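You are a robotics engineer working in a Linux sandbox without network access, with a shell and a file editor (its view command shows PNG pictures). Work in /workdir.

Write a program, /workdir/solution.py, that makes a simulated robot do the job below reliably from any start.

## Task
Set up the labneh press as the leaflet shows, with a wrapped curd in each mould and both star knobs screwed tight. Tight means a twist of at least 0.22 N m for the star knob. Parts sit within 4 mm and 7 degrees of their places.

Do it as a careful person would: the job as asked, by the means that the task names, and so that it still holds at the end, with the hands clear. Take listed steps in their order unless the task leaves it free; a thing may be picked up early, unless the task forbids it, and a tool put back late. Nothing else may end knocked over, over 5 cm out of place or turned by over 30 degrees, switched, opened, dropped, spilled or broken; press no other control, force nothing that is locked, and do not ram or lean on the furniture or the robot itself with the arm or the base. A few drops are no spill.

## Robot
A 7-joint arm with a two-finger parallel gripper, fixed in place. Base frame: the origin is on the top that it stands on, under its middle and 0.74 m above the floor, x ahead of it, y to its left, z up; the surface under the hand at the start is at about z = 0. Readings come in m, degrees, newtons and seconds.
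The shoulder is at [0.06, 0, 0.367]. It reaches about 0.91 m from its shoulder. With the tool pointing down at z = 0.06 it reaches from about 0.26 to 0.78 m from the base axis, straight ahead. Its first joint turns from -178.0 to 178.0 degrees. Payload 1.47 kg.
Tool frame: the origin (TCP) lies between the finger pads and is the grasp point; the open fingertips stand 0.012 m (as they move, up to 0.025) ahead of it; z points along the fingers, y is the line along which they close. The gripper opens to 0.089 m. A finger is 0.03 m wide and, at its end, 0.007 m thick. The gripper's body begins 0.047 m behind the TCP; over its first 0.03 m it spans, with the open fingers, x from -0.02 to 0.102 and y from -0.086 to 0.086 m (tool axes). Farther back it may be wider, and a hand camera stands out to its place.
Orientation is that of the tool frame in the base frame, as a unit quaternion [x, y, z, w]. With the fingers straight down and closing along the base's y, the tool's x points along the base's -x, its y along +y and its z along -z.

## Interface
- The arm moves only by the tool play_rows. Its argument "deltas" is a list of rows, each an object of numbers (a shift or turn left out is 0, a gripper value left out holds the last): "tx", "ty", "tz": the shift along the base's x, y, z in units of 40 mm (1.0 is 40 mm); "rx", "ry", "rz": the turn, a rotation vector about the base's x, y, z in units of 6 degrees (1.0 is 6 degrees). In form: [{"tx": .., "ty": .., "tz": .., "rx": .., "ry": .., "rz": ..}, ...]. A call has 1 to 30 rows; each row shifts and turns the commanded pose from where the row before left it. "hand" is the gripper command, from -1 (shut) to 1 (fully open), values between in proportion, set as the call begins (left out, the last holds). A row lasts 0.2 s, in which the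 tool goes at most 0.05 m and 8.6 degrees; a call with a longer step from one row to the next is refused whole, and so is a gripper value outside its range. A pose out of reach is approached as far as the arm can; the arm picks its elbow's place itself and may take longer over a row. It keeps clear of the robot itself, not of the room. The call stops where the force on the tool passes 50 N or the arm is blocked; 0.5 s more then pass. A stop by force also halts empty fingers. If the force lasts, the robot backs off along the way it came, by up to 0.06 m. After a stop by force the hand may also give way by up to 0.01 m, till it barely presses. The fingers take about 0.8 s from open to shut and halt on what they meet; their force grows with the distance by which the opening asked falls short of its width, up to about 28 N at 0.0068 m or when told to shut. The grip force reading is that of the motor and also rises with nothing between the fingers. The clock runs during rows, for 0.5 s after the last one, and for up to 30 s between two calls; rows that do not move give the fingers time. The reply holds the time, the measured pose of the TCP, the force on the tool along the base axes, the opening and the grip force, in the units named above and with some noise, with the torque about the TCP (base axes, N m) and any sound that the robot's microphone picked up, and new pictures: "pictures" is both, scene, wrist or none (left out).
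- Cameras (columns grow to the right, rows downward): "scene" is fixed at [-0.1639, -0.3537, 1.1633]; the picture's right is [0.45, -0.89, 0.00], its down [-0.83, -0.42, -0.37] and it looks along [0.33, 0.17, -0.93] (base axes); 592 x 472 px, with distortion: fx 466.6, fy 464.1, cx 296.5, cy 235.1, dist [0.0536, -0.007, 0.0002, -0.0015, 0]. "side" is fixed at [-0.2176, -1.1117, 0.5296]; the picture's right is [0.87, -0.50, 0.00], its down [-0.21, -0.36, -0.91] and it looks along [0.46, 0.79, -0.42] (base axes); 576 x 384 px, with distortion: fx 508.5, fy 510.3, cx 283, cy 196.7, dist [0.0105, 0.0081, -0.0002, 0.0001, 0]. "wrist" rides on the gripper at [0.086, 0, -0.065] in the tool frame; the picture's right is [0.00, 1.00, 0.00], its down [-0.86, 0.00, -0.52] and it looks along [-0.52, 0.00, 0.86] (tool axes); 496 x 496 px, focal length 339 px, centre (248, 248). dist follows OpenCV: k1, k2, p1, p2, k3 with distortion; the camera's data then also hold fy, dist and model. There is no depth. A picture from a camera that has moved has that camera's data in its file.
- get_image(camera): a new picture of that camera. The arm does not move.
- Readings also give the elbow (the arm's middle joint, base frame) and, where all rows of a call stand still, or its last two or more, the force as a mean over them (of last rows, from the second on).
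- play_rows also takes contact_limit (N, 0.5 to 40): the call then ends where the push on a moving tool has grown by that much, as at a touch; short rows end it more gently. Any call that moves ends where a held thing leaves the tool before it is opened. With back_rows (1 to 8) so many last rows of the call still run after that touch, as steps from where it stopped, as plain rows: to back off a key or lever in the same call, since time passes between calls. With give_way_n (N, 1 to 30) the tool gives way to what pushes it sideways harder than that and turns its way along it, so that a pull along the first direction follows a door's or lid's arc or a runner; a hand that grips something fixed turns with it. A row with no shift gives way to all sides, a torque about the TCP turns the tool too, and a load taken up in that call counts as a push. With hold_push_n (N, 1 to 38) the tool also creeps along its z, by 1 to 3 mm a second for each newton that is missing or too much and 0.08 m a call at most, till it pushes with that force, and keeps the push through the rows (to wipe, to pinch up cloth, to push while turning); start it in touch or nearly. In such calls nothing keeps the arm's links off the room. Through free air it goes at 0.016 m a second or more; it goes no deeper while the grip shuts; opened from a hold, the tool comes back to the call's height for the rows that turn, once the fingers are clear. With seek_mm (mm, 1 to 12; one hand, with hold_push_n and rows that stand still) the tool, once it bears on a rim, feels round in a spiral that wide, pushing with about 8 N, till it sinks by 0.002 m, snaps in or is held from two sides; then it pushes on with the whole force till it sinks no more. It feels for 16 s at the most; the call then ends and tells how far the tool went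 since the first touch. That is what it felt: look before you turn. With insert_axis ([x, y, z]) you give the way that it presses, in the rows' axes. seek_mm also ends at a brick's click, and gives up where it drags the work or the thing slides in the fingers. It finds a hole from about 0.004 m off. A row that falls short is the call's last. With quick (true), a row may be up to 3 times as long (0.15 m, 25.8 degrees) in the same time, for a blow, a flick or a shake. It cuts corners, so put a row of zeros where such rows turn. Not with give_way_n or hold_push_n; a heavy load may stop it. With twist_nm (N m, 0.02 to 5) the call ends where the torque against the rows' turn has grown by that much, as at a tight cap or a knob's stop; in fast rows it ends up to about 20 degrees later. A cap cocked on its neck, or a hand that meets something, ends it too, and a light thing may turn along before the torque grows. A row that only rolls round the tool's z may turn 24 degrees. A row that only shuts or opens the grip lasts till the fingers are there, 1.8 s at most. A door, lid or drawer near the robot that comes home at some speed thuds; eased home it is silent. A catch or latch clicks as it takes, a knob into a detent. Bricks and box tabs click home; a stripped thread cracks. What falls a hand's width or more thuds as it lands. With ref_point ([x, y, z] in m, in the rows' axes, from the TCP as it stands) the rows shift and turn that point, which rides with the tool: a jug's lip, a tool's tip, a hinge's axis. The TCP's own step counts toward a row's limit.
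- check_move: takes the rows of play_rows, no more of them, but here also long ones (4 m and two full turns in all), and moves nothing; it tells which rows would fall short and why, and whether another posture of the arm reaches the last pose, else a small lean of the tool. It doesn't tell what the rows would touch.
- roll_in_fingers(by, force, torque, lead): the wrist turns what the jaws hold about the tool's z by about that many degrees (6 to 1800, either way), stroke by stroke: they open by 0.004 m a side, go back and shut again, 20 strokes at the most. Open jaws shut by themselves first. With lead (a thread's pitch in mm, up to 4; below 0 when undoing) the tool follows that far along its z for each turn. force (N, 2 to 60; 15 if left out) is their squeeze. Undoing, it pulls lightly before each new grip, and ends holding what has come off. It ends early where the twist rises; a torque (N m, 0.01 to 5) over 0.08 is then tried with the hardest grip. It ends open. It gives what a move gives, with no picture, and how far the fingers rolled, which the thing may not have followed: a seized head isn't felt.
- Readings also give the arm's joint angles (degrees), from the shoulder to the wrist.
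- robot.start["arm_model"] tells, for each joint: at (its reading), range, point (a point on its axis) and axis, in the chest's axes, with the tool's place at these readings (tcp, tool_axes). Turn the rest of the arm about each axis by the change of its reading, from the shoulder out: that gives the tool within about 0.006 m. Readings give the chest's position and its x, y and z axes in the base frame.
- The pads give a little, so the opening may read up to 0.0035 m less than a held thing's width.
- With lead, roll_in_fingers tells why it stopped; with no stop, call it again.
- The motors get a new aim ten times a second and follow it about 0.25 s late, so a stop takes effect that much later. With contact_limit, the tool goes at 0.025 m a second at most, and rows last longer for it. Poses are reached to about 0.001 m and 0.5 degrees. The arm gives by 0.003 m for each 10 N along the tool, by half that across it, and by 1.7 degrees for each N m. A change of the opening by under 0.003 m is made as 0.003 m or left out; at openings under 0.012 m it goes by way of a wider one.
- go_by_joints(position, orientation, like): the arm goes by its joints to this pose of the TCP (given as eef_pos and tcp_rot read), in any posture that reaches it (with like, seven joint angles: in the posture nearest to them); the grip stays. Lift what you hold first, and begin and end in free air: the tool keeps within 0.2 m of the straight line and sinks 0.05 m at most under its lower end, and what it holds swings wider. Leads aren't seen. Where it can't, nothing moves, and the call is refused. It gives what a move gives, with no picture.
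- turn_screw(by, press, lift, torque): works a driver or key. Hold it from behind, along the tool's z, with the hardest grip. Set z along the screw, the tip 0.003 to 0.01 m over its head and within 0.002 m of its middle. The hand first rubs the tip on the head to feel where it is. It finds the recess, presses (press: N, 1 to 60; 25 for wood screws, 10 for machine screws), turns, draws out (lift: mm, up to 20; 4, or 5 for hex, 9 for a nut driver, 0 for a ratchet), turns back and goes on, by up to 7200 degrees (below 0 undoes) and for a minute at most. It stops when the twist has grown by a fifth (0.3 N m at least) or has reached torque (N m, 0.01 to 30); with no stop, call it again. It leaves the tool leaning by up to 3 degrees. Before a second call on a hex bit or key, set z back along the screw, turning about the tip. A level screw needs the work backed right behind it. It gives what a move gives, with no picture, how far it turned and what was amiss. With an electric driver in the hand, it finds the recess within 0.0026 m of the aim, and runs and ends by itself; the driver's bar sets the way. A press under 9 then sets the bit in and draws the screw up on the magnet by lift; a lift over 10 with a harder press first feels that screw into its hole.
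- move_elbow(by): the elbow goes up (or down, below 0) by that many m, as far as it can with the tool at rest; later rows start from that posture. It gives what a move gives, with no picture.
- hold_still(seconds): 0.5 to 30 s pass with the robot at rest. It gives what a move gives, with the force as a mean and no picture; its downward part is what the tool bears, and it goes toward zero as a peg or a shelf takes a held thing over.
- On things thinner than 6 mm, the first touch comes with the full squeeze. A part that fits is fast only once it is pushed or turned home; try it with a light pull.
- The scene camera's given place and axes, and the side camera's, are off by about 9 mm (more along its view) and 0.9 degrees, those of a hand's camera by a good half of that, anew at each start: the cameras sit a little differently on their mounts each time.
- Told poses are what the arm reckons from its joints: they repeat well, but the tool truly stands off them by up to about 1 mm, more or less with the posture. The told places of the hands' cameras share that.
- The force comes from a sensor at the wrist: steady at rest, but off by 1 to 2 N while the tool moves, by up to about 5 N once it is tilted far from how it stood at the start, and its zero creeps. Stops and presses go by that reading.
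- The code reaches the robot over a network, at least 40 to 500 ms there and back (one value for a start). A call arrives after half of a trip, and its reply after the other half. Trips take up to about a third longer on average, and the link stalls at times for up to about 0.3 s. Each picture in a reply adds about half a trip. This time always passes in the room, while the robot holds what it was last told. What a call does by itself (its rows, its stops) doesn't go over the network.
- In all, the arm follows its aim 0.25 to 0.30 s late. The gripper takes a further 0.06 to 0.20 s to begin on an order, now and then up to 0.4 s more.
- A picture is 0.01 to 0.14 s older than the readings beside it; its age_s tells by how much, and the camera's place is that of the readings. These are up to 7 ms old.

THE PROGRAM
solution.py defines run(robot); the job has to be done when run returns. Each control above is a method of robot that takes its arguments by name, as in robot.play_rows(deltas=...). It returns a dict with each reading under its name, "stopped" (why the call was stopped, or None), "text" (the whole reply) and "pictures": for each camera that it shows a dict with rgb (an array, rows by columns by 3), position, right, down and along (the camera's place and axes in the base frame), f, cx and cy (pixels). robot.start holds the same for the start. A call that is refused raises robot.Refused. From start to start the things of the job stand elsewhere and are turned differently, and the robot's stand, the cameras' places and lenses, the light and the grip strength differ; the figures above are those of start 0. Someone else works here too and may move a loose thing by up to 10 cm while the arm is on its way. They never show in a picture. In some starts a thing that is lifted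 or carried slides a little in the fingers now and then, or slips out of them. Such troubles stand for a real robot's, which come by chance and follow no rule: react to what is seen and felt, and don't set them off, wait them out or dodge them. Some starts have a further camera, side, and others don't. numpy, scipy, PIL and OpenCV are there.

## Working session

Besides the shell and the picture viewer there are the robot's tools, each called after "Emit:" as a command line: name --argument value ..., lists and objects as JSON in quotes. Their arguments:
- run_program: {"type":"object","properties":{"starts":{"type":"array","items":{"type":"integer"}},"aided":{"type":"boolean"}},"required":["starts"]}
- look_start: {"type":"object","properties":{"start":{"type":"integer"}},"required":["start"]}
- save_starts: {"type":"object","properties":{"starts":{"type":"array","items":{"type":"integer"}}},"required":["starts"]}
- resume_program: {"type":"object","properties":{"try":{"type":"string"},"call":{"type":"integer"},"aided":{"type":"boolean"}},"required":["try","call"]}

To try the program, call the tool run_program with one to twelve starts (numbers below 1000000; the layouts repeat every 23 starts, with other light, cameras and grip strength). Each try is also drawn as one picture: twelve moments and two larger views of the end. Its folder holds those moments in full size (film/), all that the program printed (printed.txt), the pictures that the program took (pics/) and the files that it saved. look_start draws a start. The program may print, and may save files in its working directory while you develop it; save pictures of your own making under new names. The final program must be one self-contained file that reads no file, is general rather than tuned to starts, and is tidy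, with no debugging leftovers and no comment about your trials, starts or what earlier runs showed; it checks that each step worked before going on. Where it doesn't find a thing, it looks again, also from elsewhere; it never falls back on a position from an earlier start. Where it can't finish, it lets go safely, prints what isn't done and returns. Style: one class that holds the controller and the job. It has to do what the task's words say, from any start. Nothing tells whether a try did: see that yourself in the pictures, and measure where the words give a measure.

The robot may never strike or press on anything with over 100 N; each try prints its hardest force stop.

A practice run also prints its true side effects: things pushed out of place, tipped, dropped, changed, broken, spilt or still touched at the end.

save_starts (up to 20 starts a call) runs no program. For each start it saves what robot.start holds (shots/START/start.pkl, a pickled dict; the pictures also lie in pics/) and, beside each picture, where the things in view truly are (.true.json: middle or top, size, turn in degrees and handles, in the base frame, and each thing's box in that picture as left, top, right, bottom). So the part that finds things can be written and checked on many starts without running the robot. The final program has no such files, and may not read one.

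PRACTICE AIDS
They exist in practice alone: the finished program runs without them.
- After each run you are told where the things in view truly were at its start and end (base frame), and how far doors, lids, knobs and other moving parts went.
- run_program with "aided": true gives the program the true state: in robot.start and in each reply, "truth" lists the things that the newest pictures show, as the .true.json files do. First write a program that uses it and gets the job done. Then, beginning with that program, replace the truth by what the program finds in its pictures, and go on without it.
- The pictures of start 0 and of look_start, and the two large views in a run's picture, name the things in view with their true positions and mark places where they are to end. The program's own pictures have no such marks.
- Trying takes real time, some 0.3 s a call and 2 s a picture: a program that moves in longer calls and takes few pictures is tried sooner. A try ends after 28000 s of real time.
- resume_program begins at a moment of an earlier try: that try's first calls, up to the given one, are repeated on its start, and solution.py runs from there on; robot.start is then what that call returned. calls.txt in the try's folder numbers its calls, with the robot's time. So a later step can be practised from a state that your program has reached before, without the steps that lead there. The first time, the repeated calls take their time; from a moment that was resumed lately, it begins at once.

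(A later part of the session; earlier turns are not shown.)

View /tmp/sheet_038_start212.png

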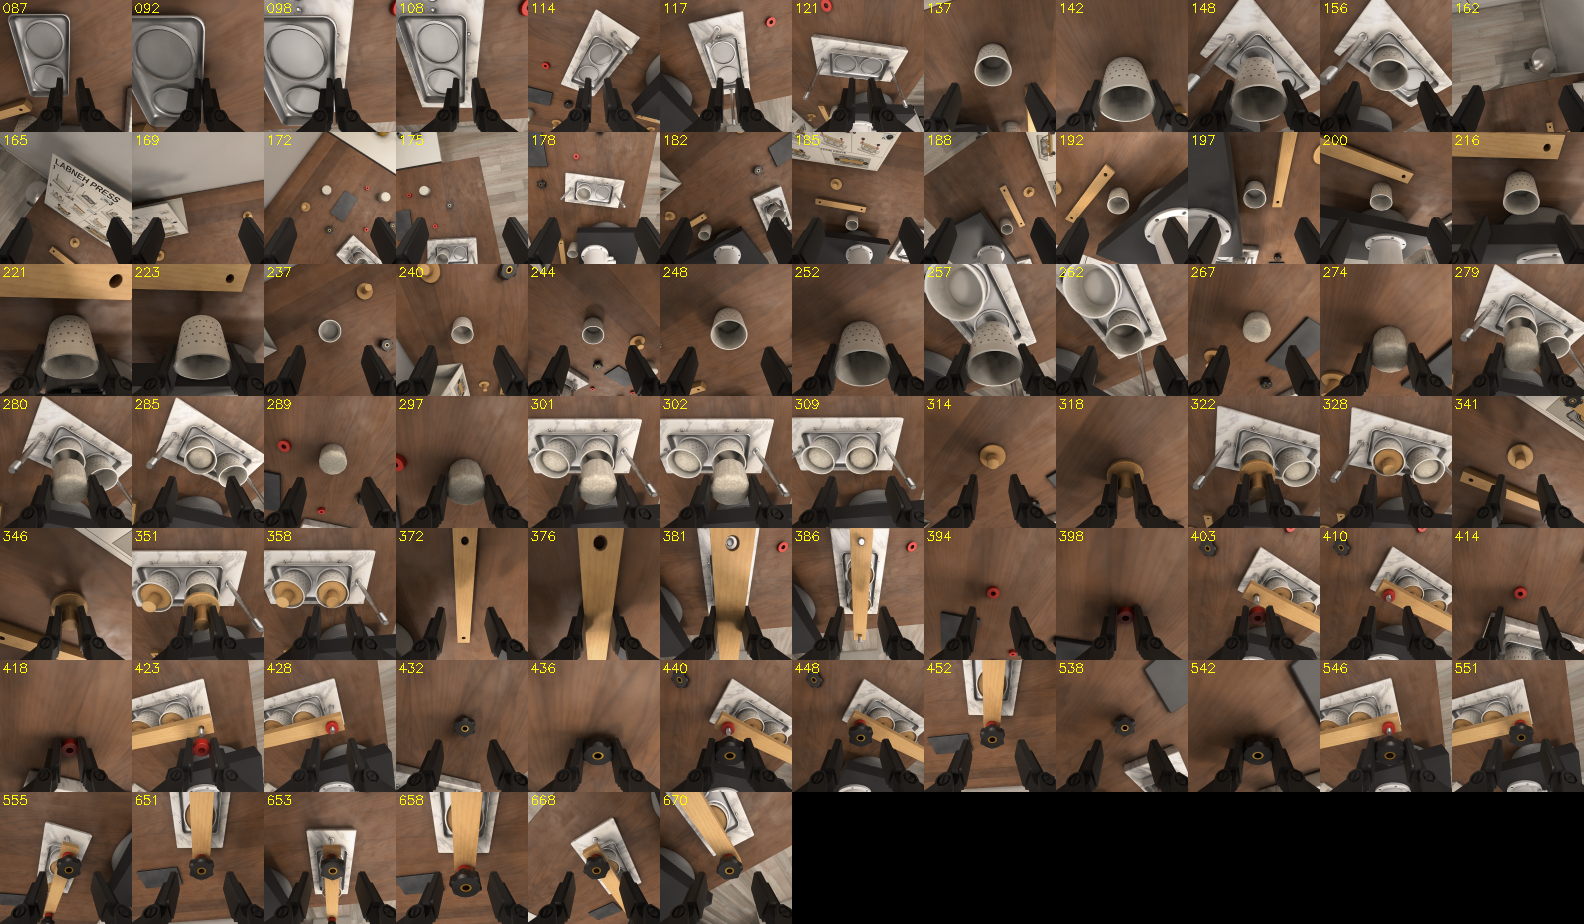

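View /tmp/sheet_038_start214.png

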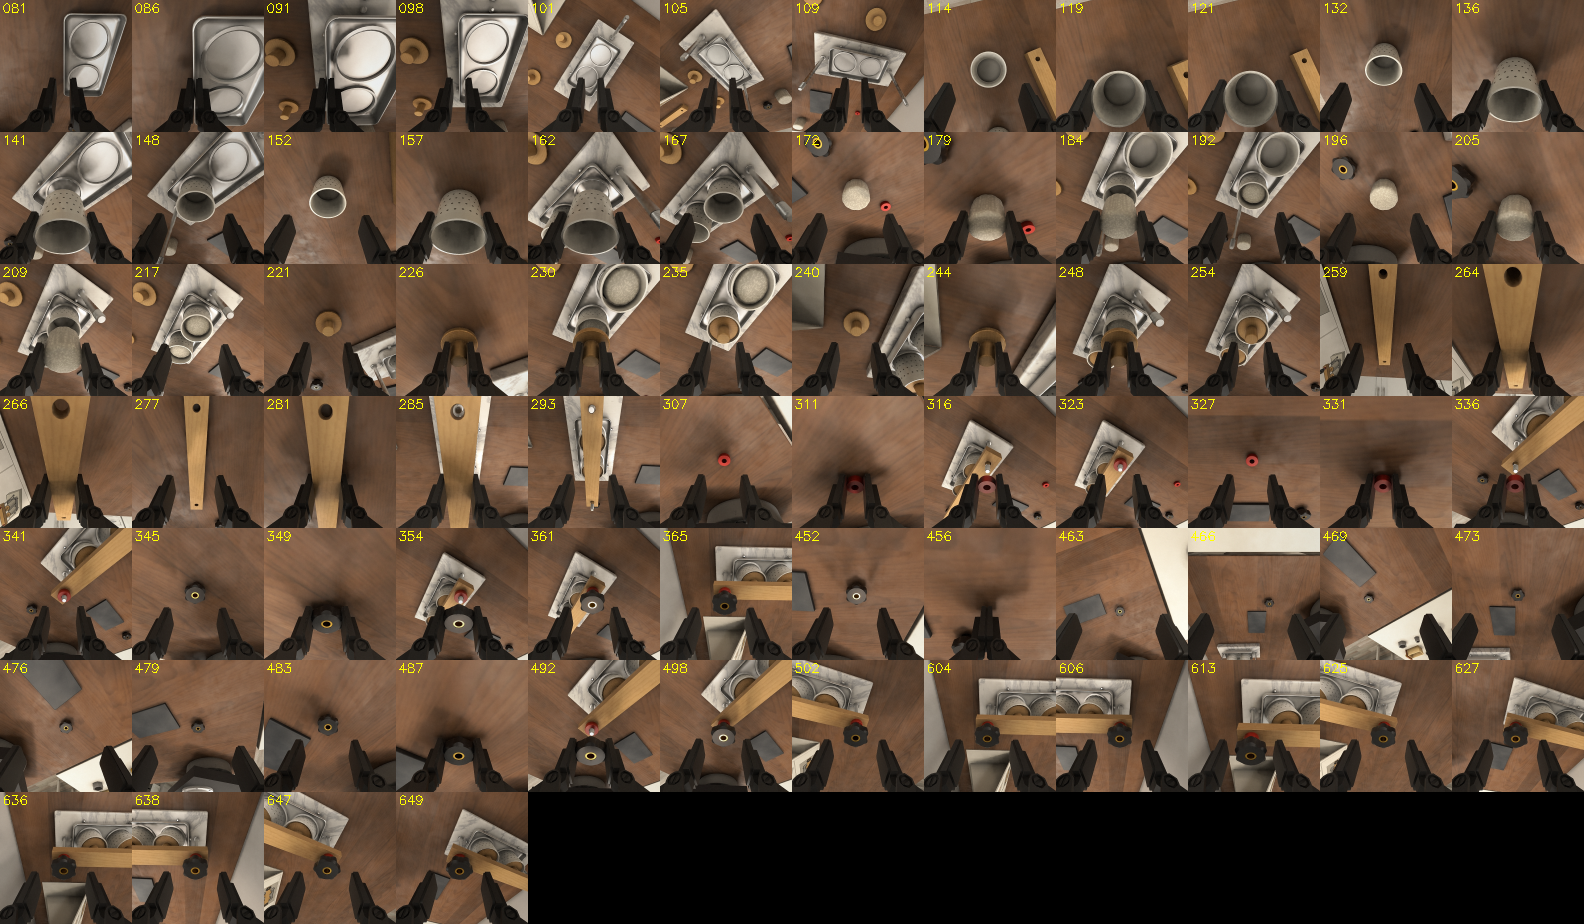

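View /tmp/sheet_038_start215.png

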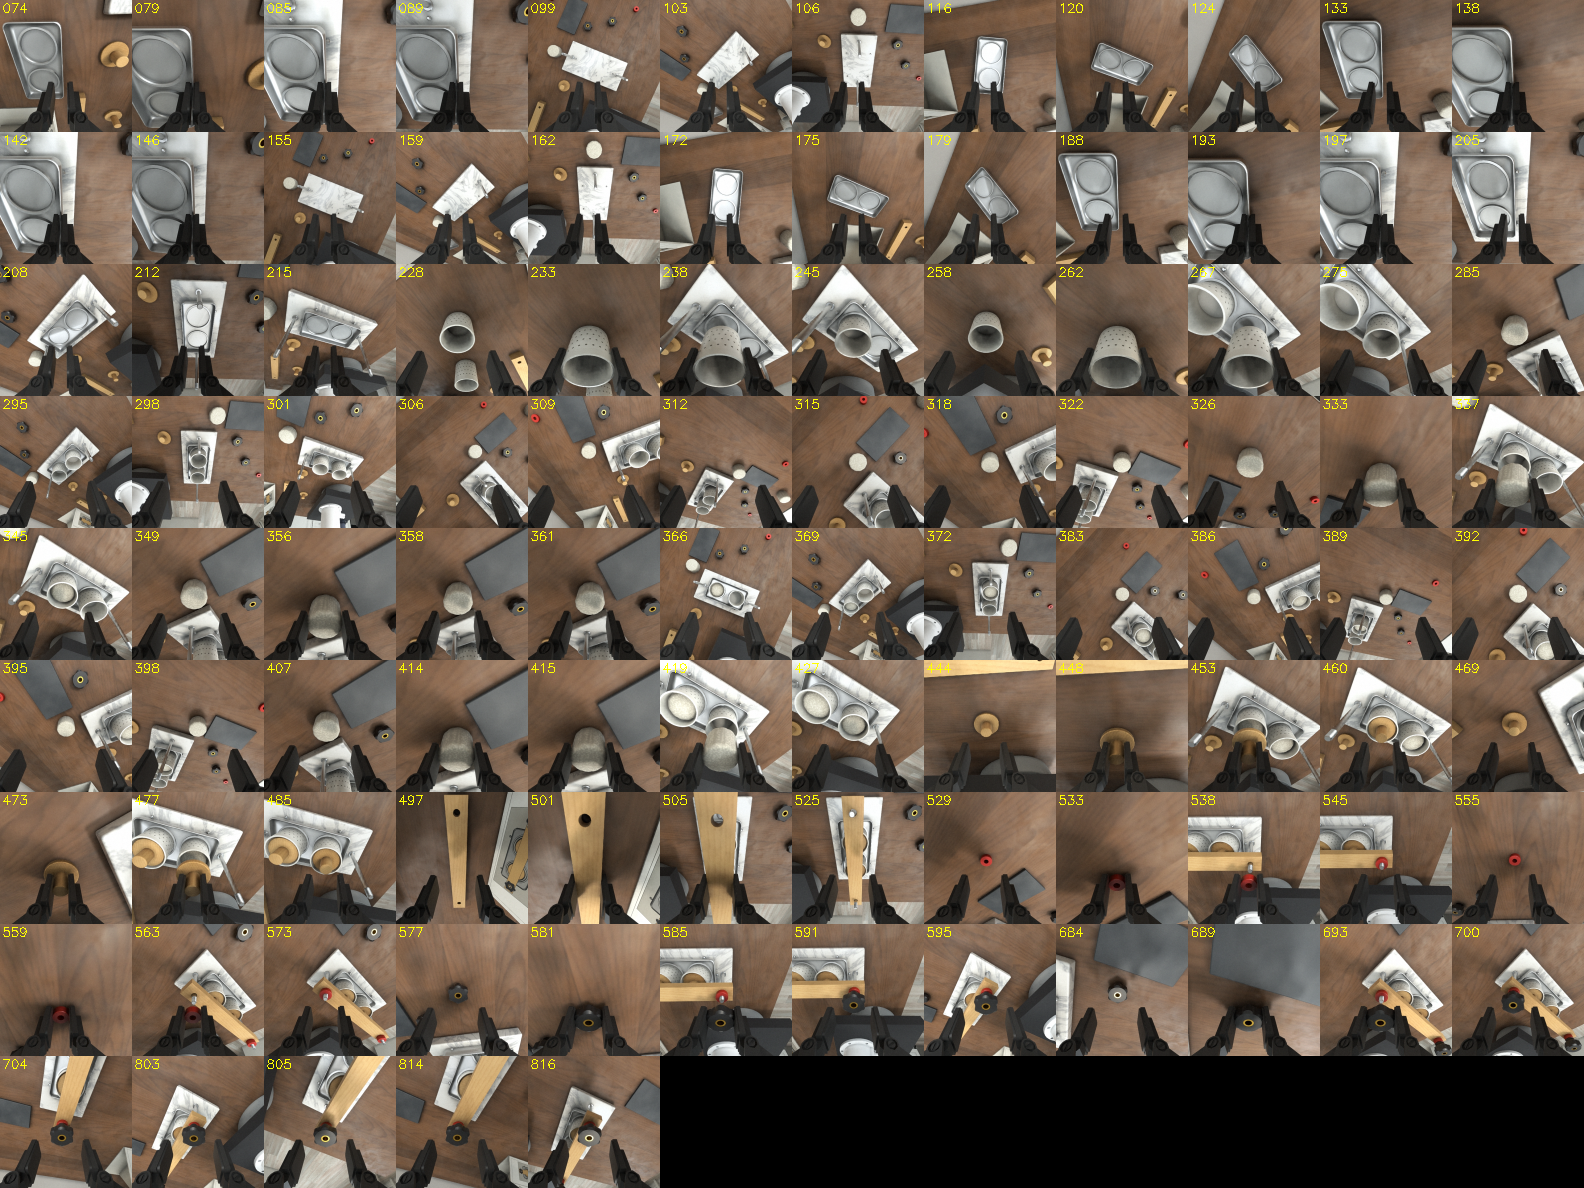

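View /tmp/sheet_038_start217.png

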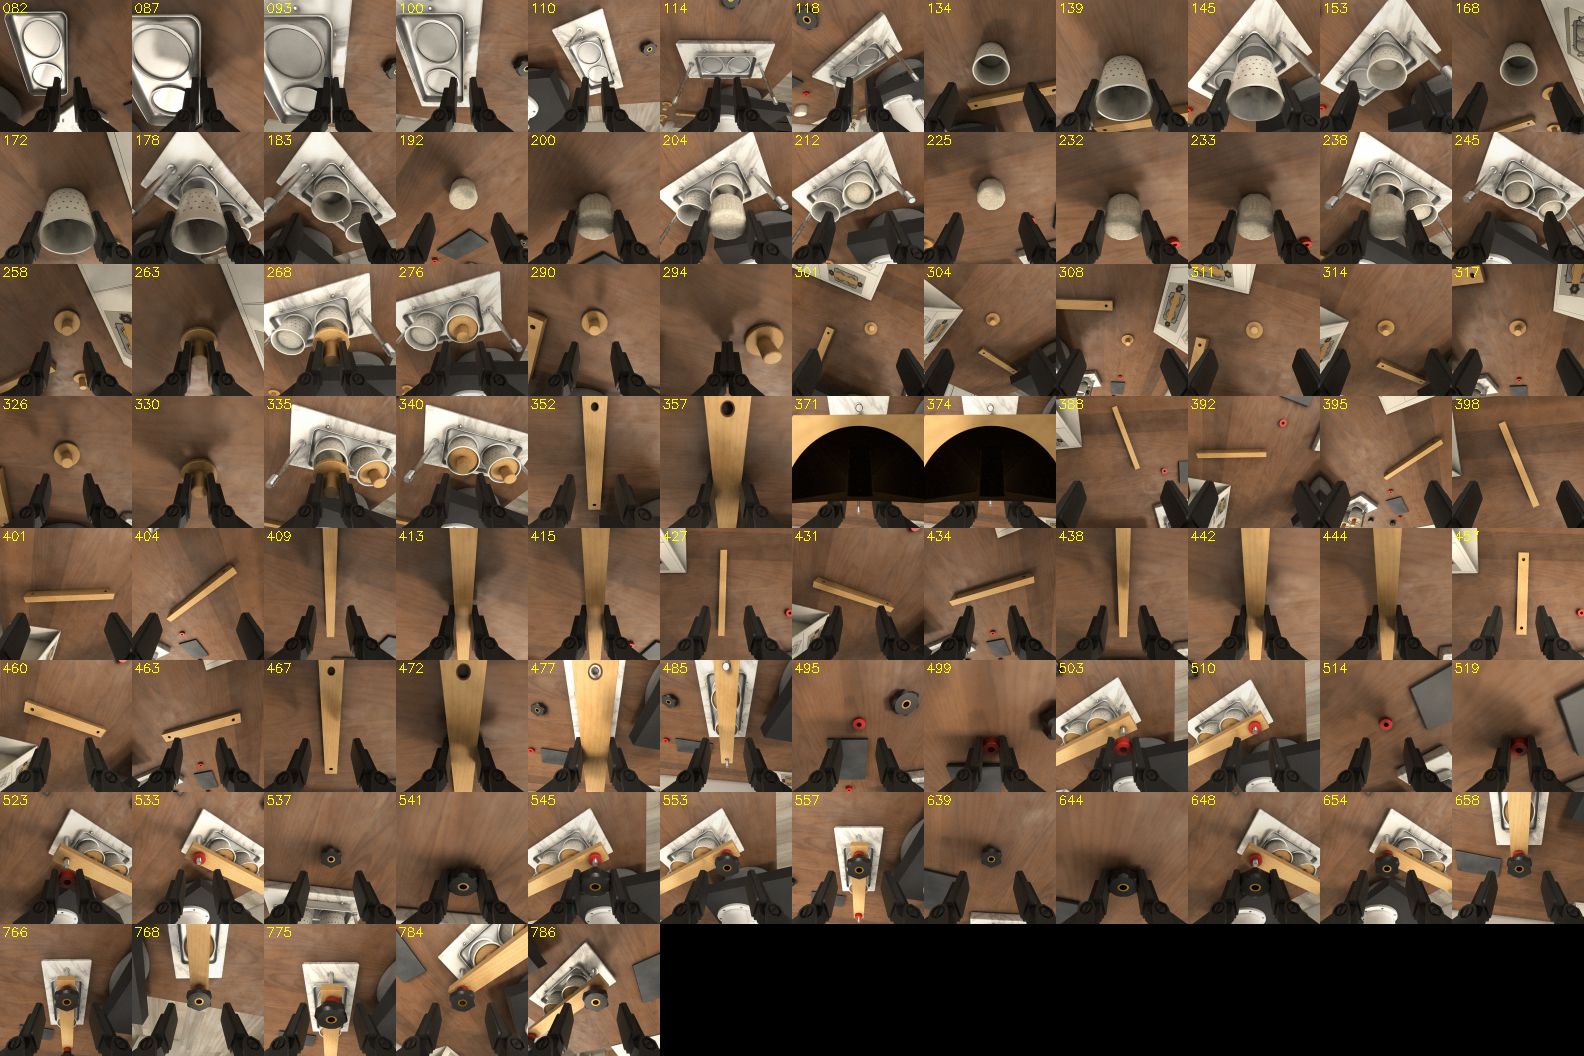

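View /tmp/sheet_038_start221.png

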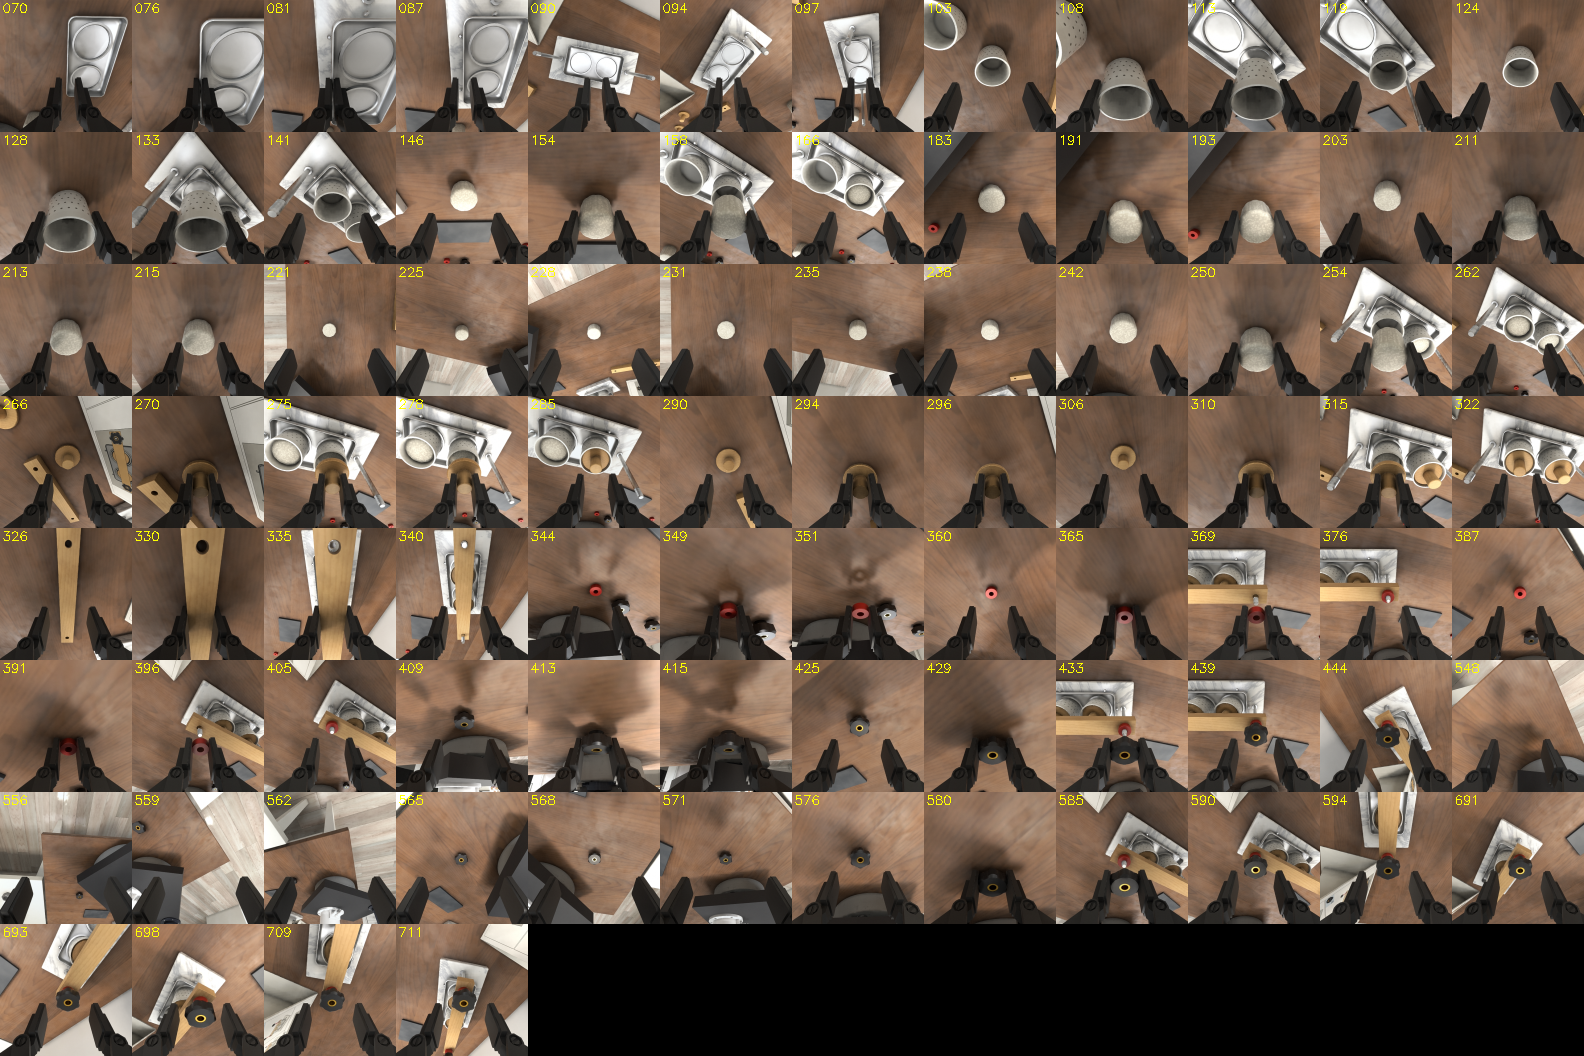

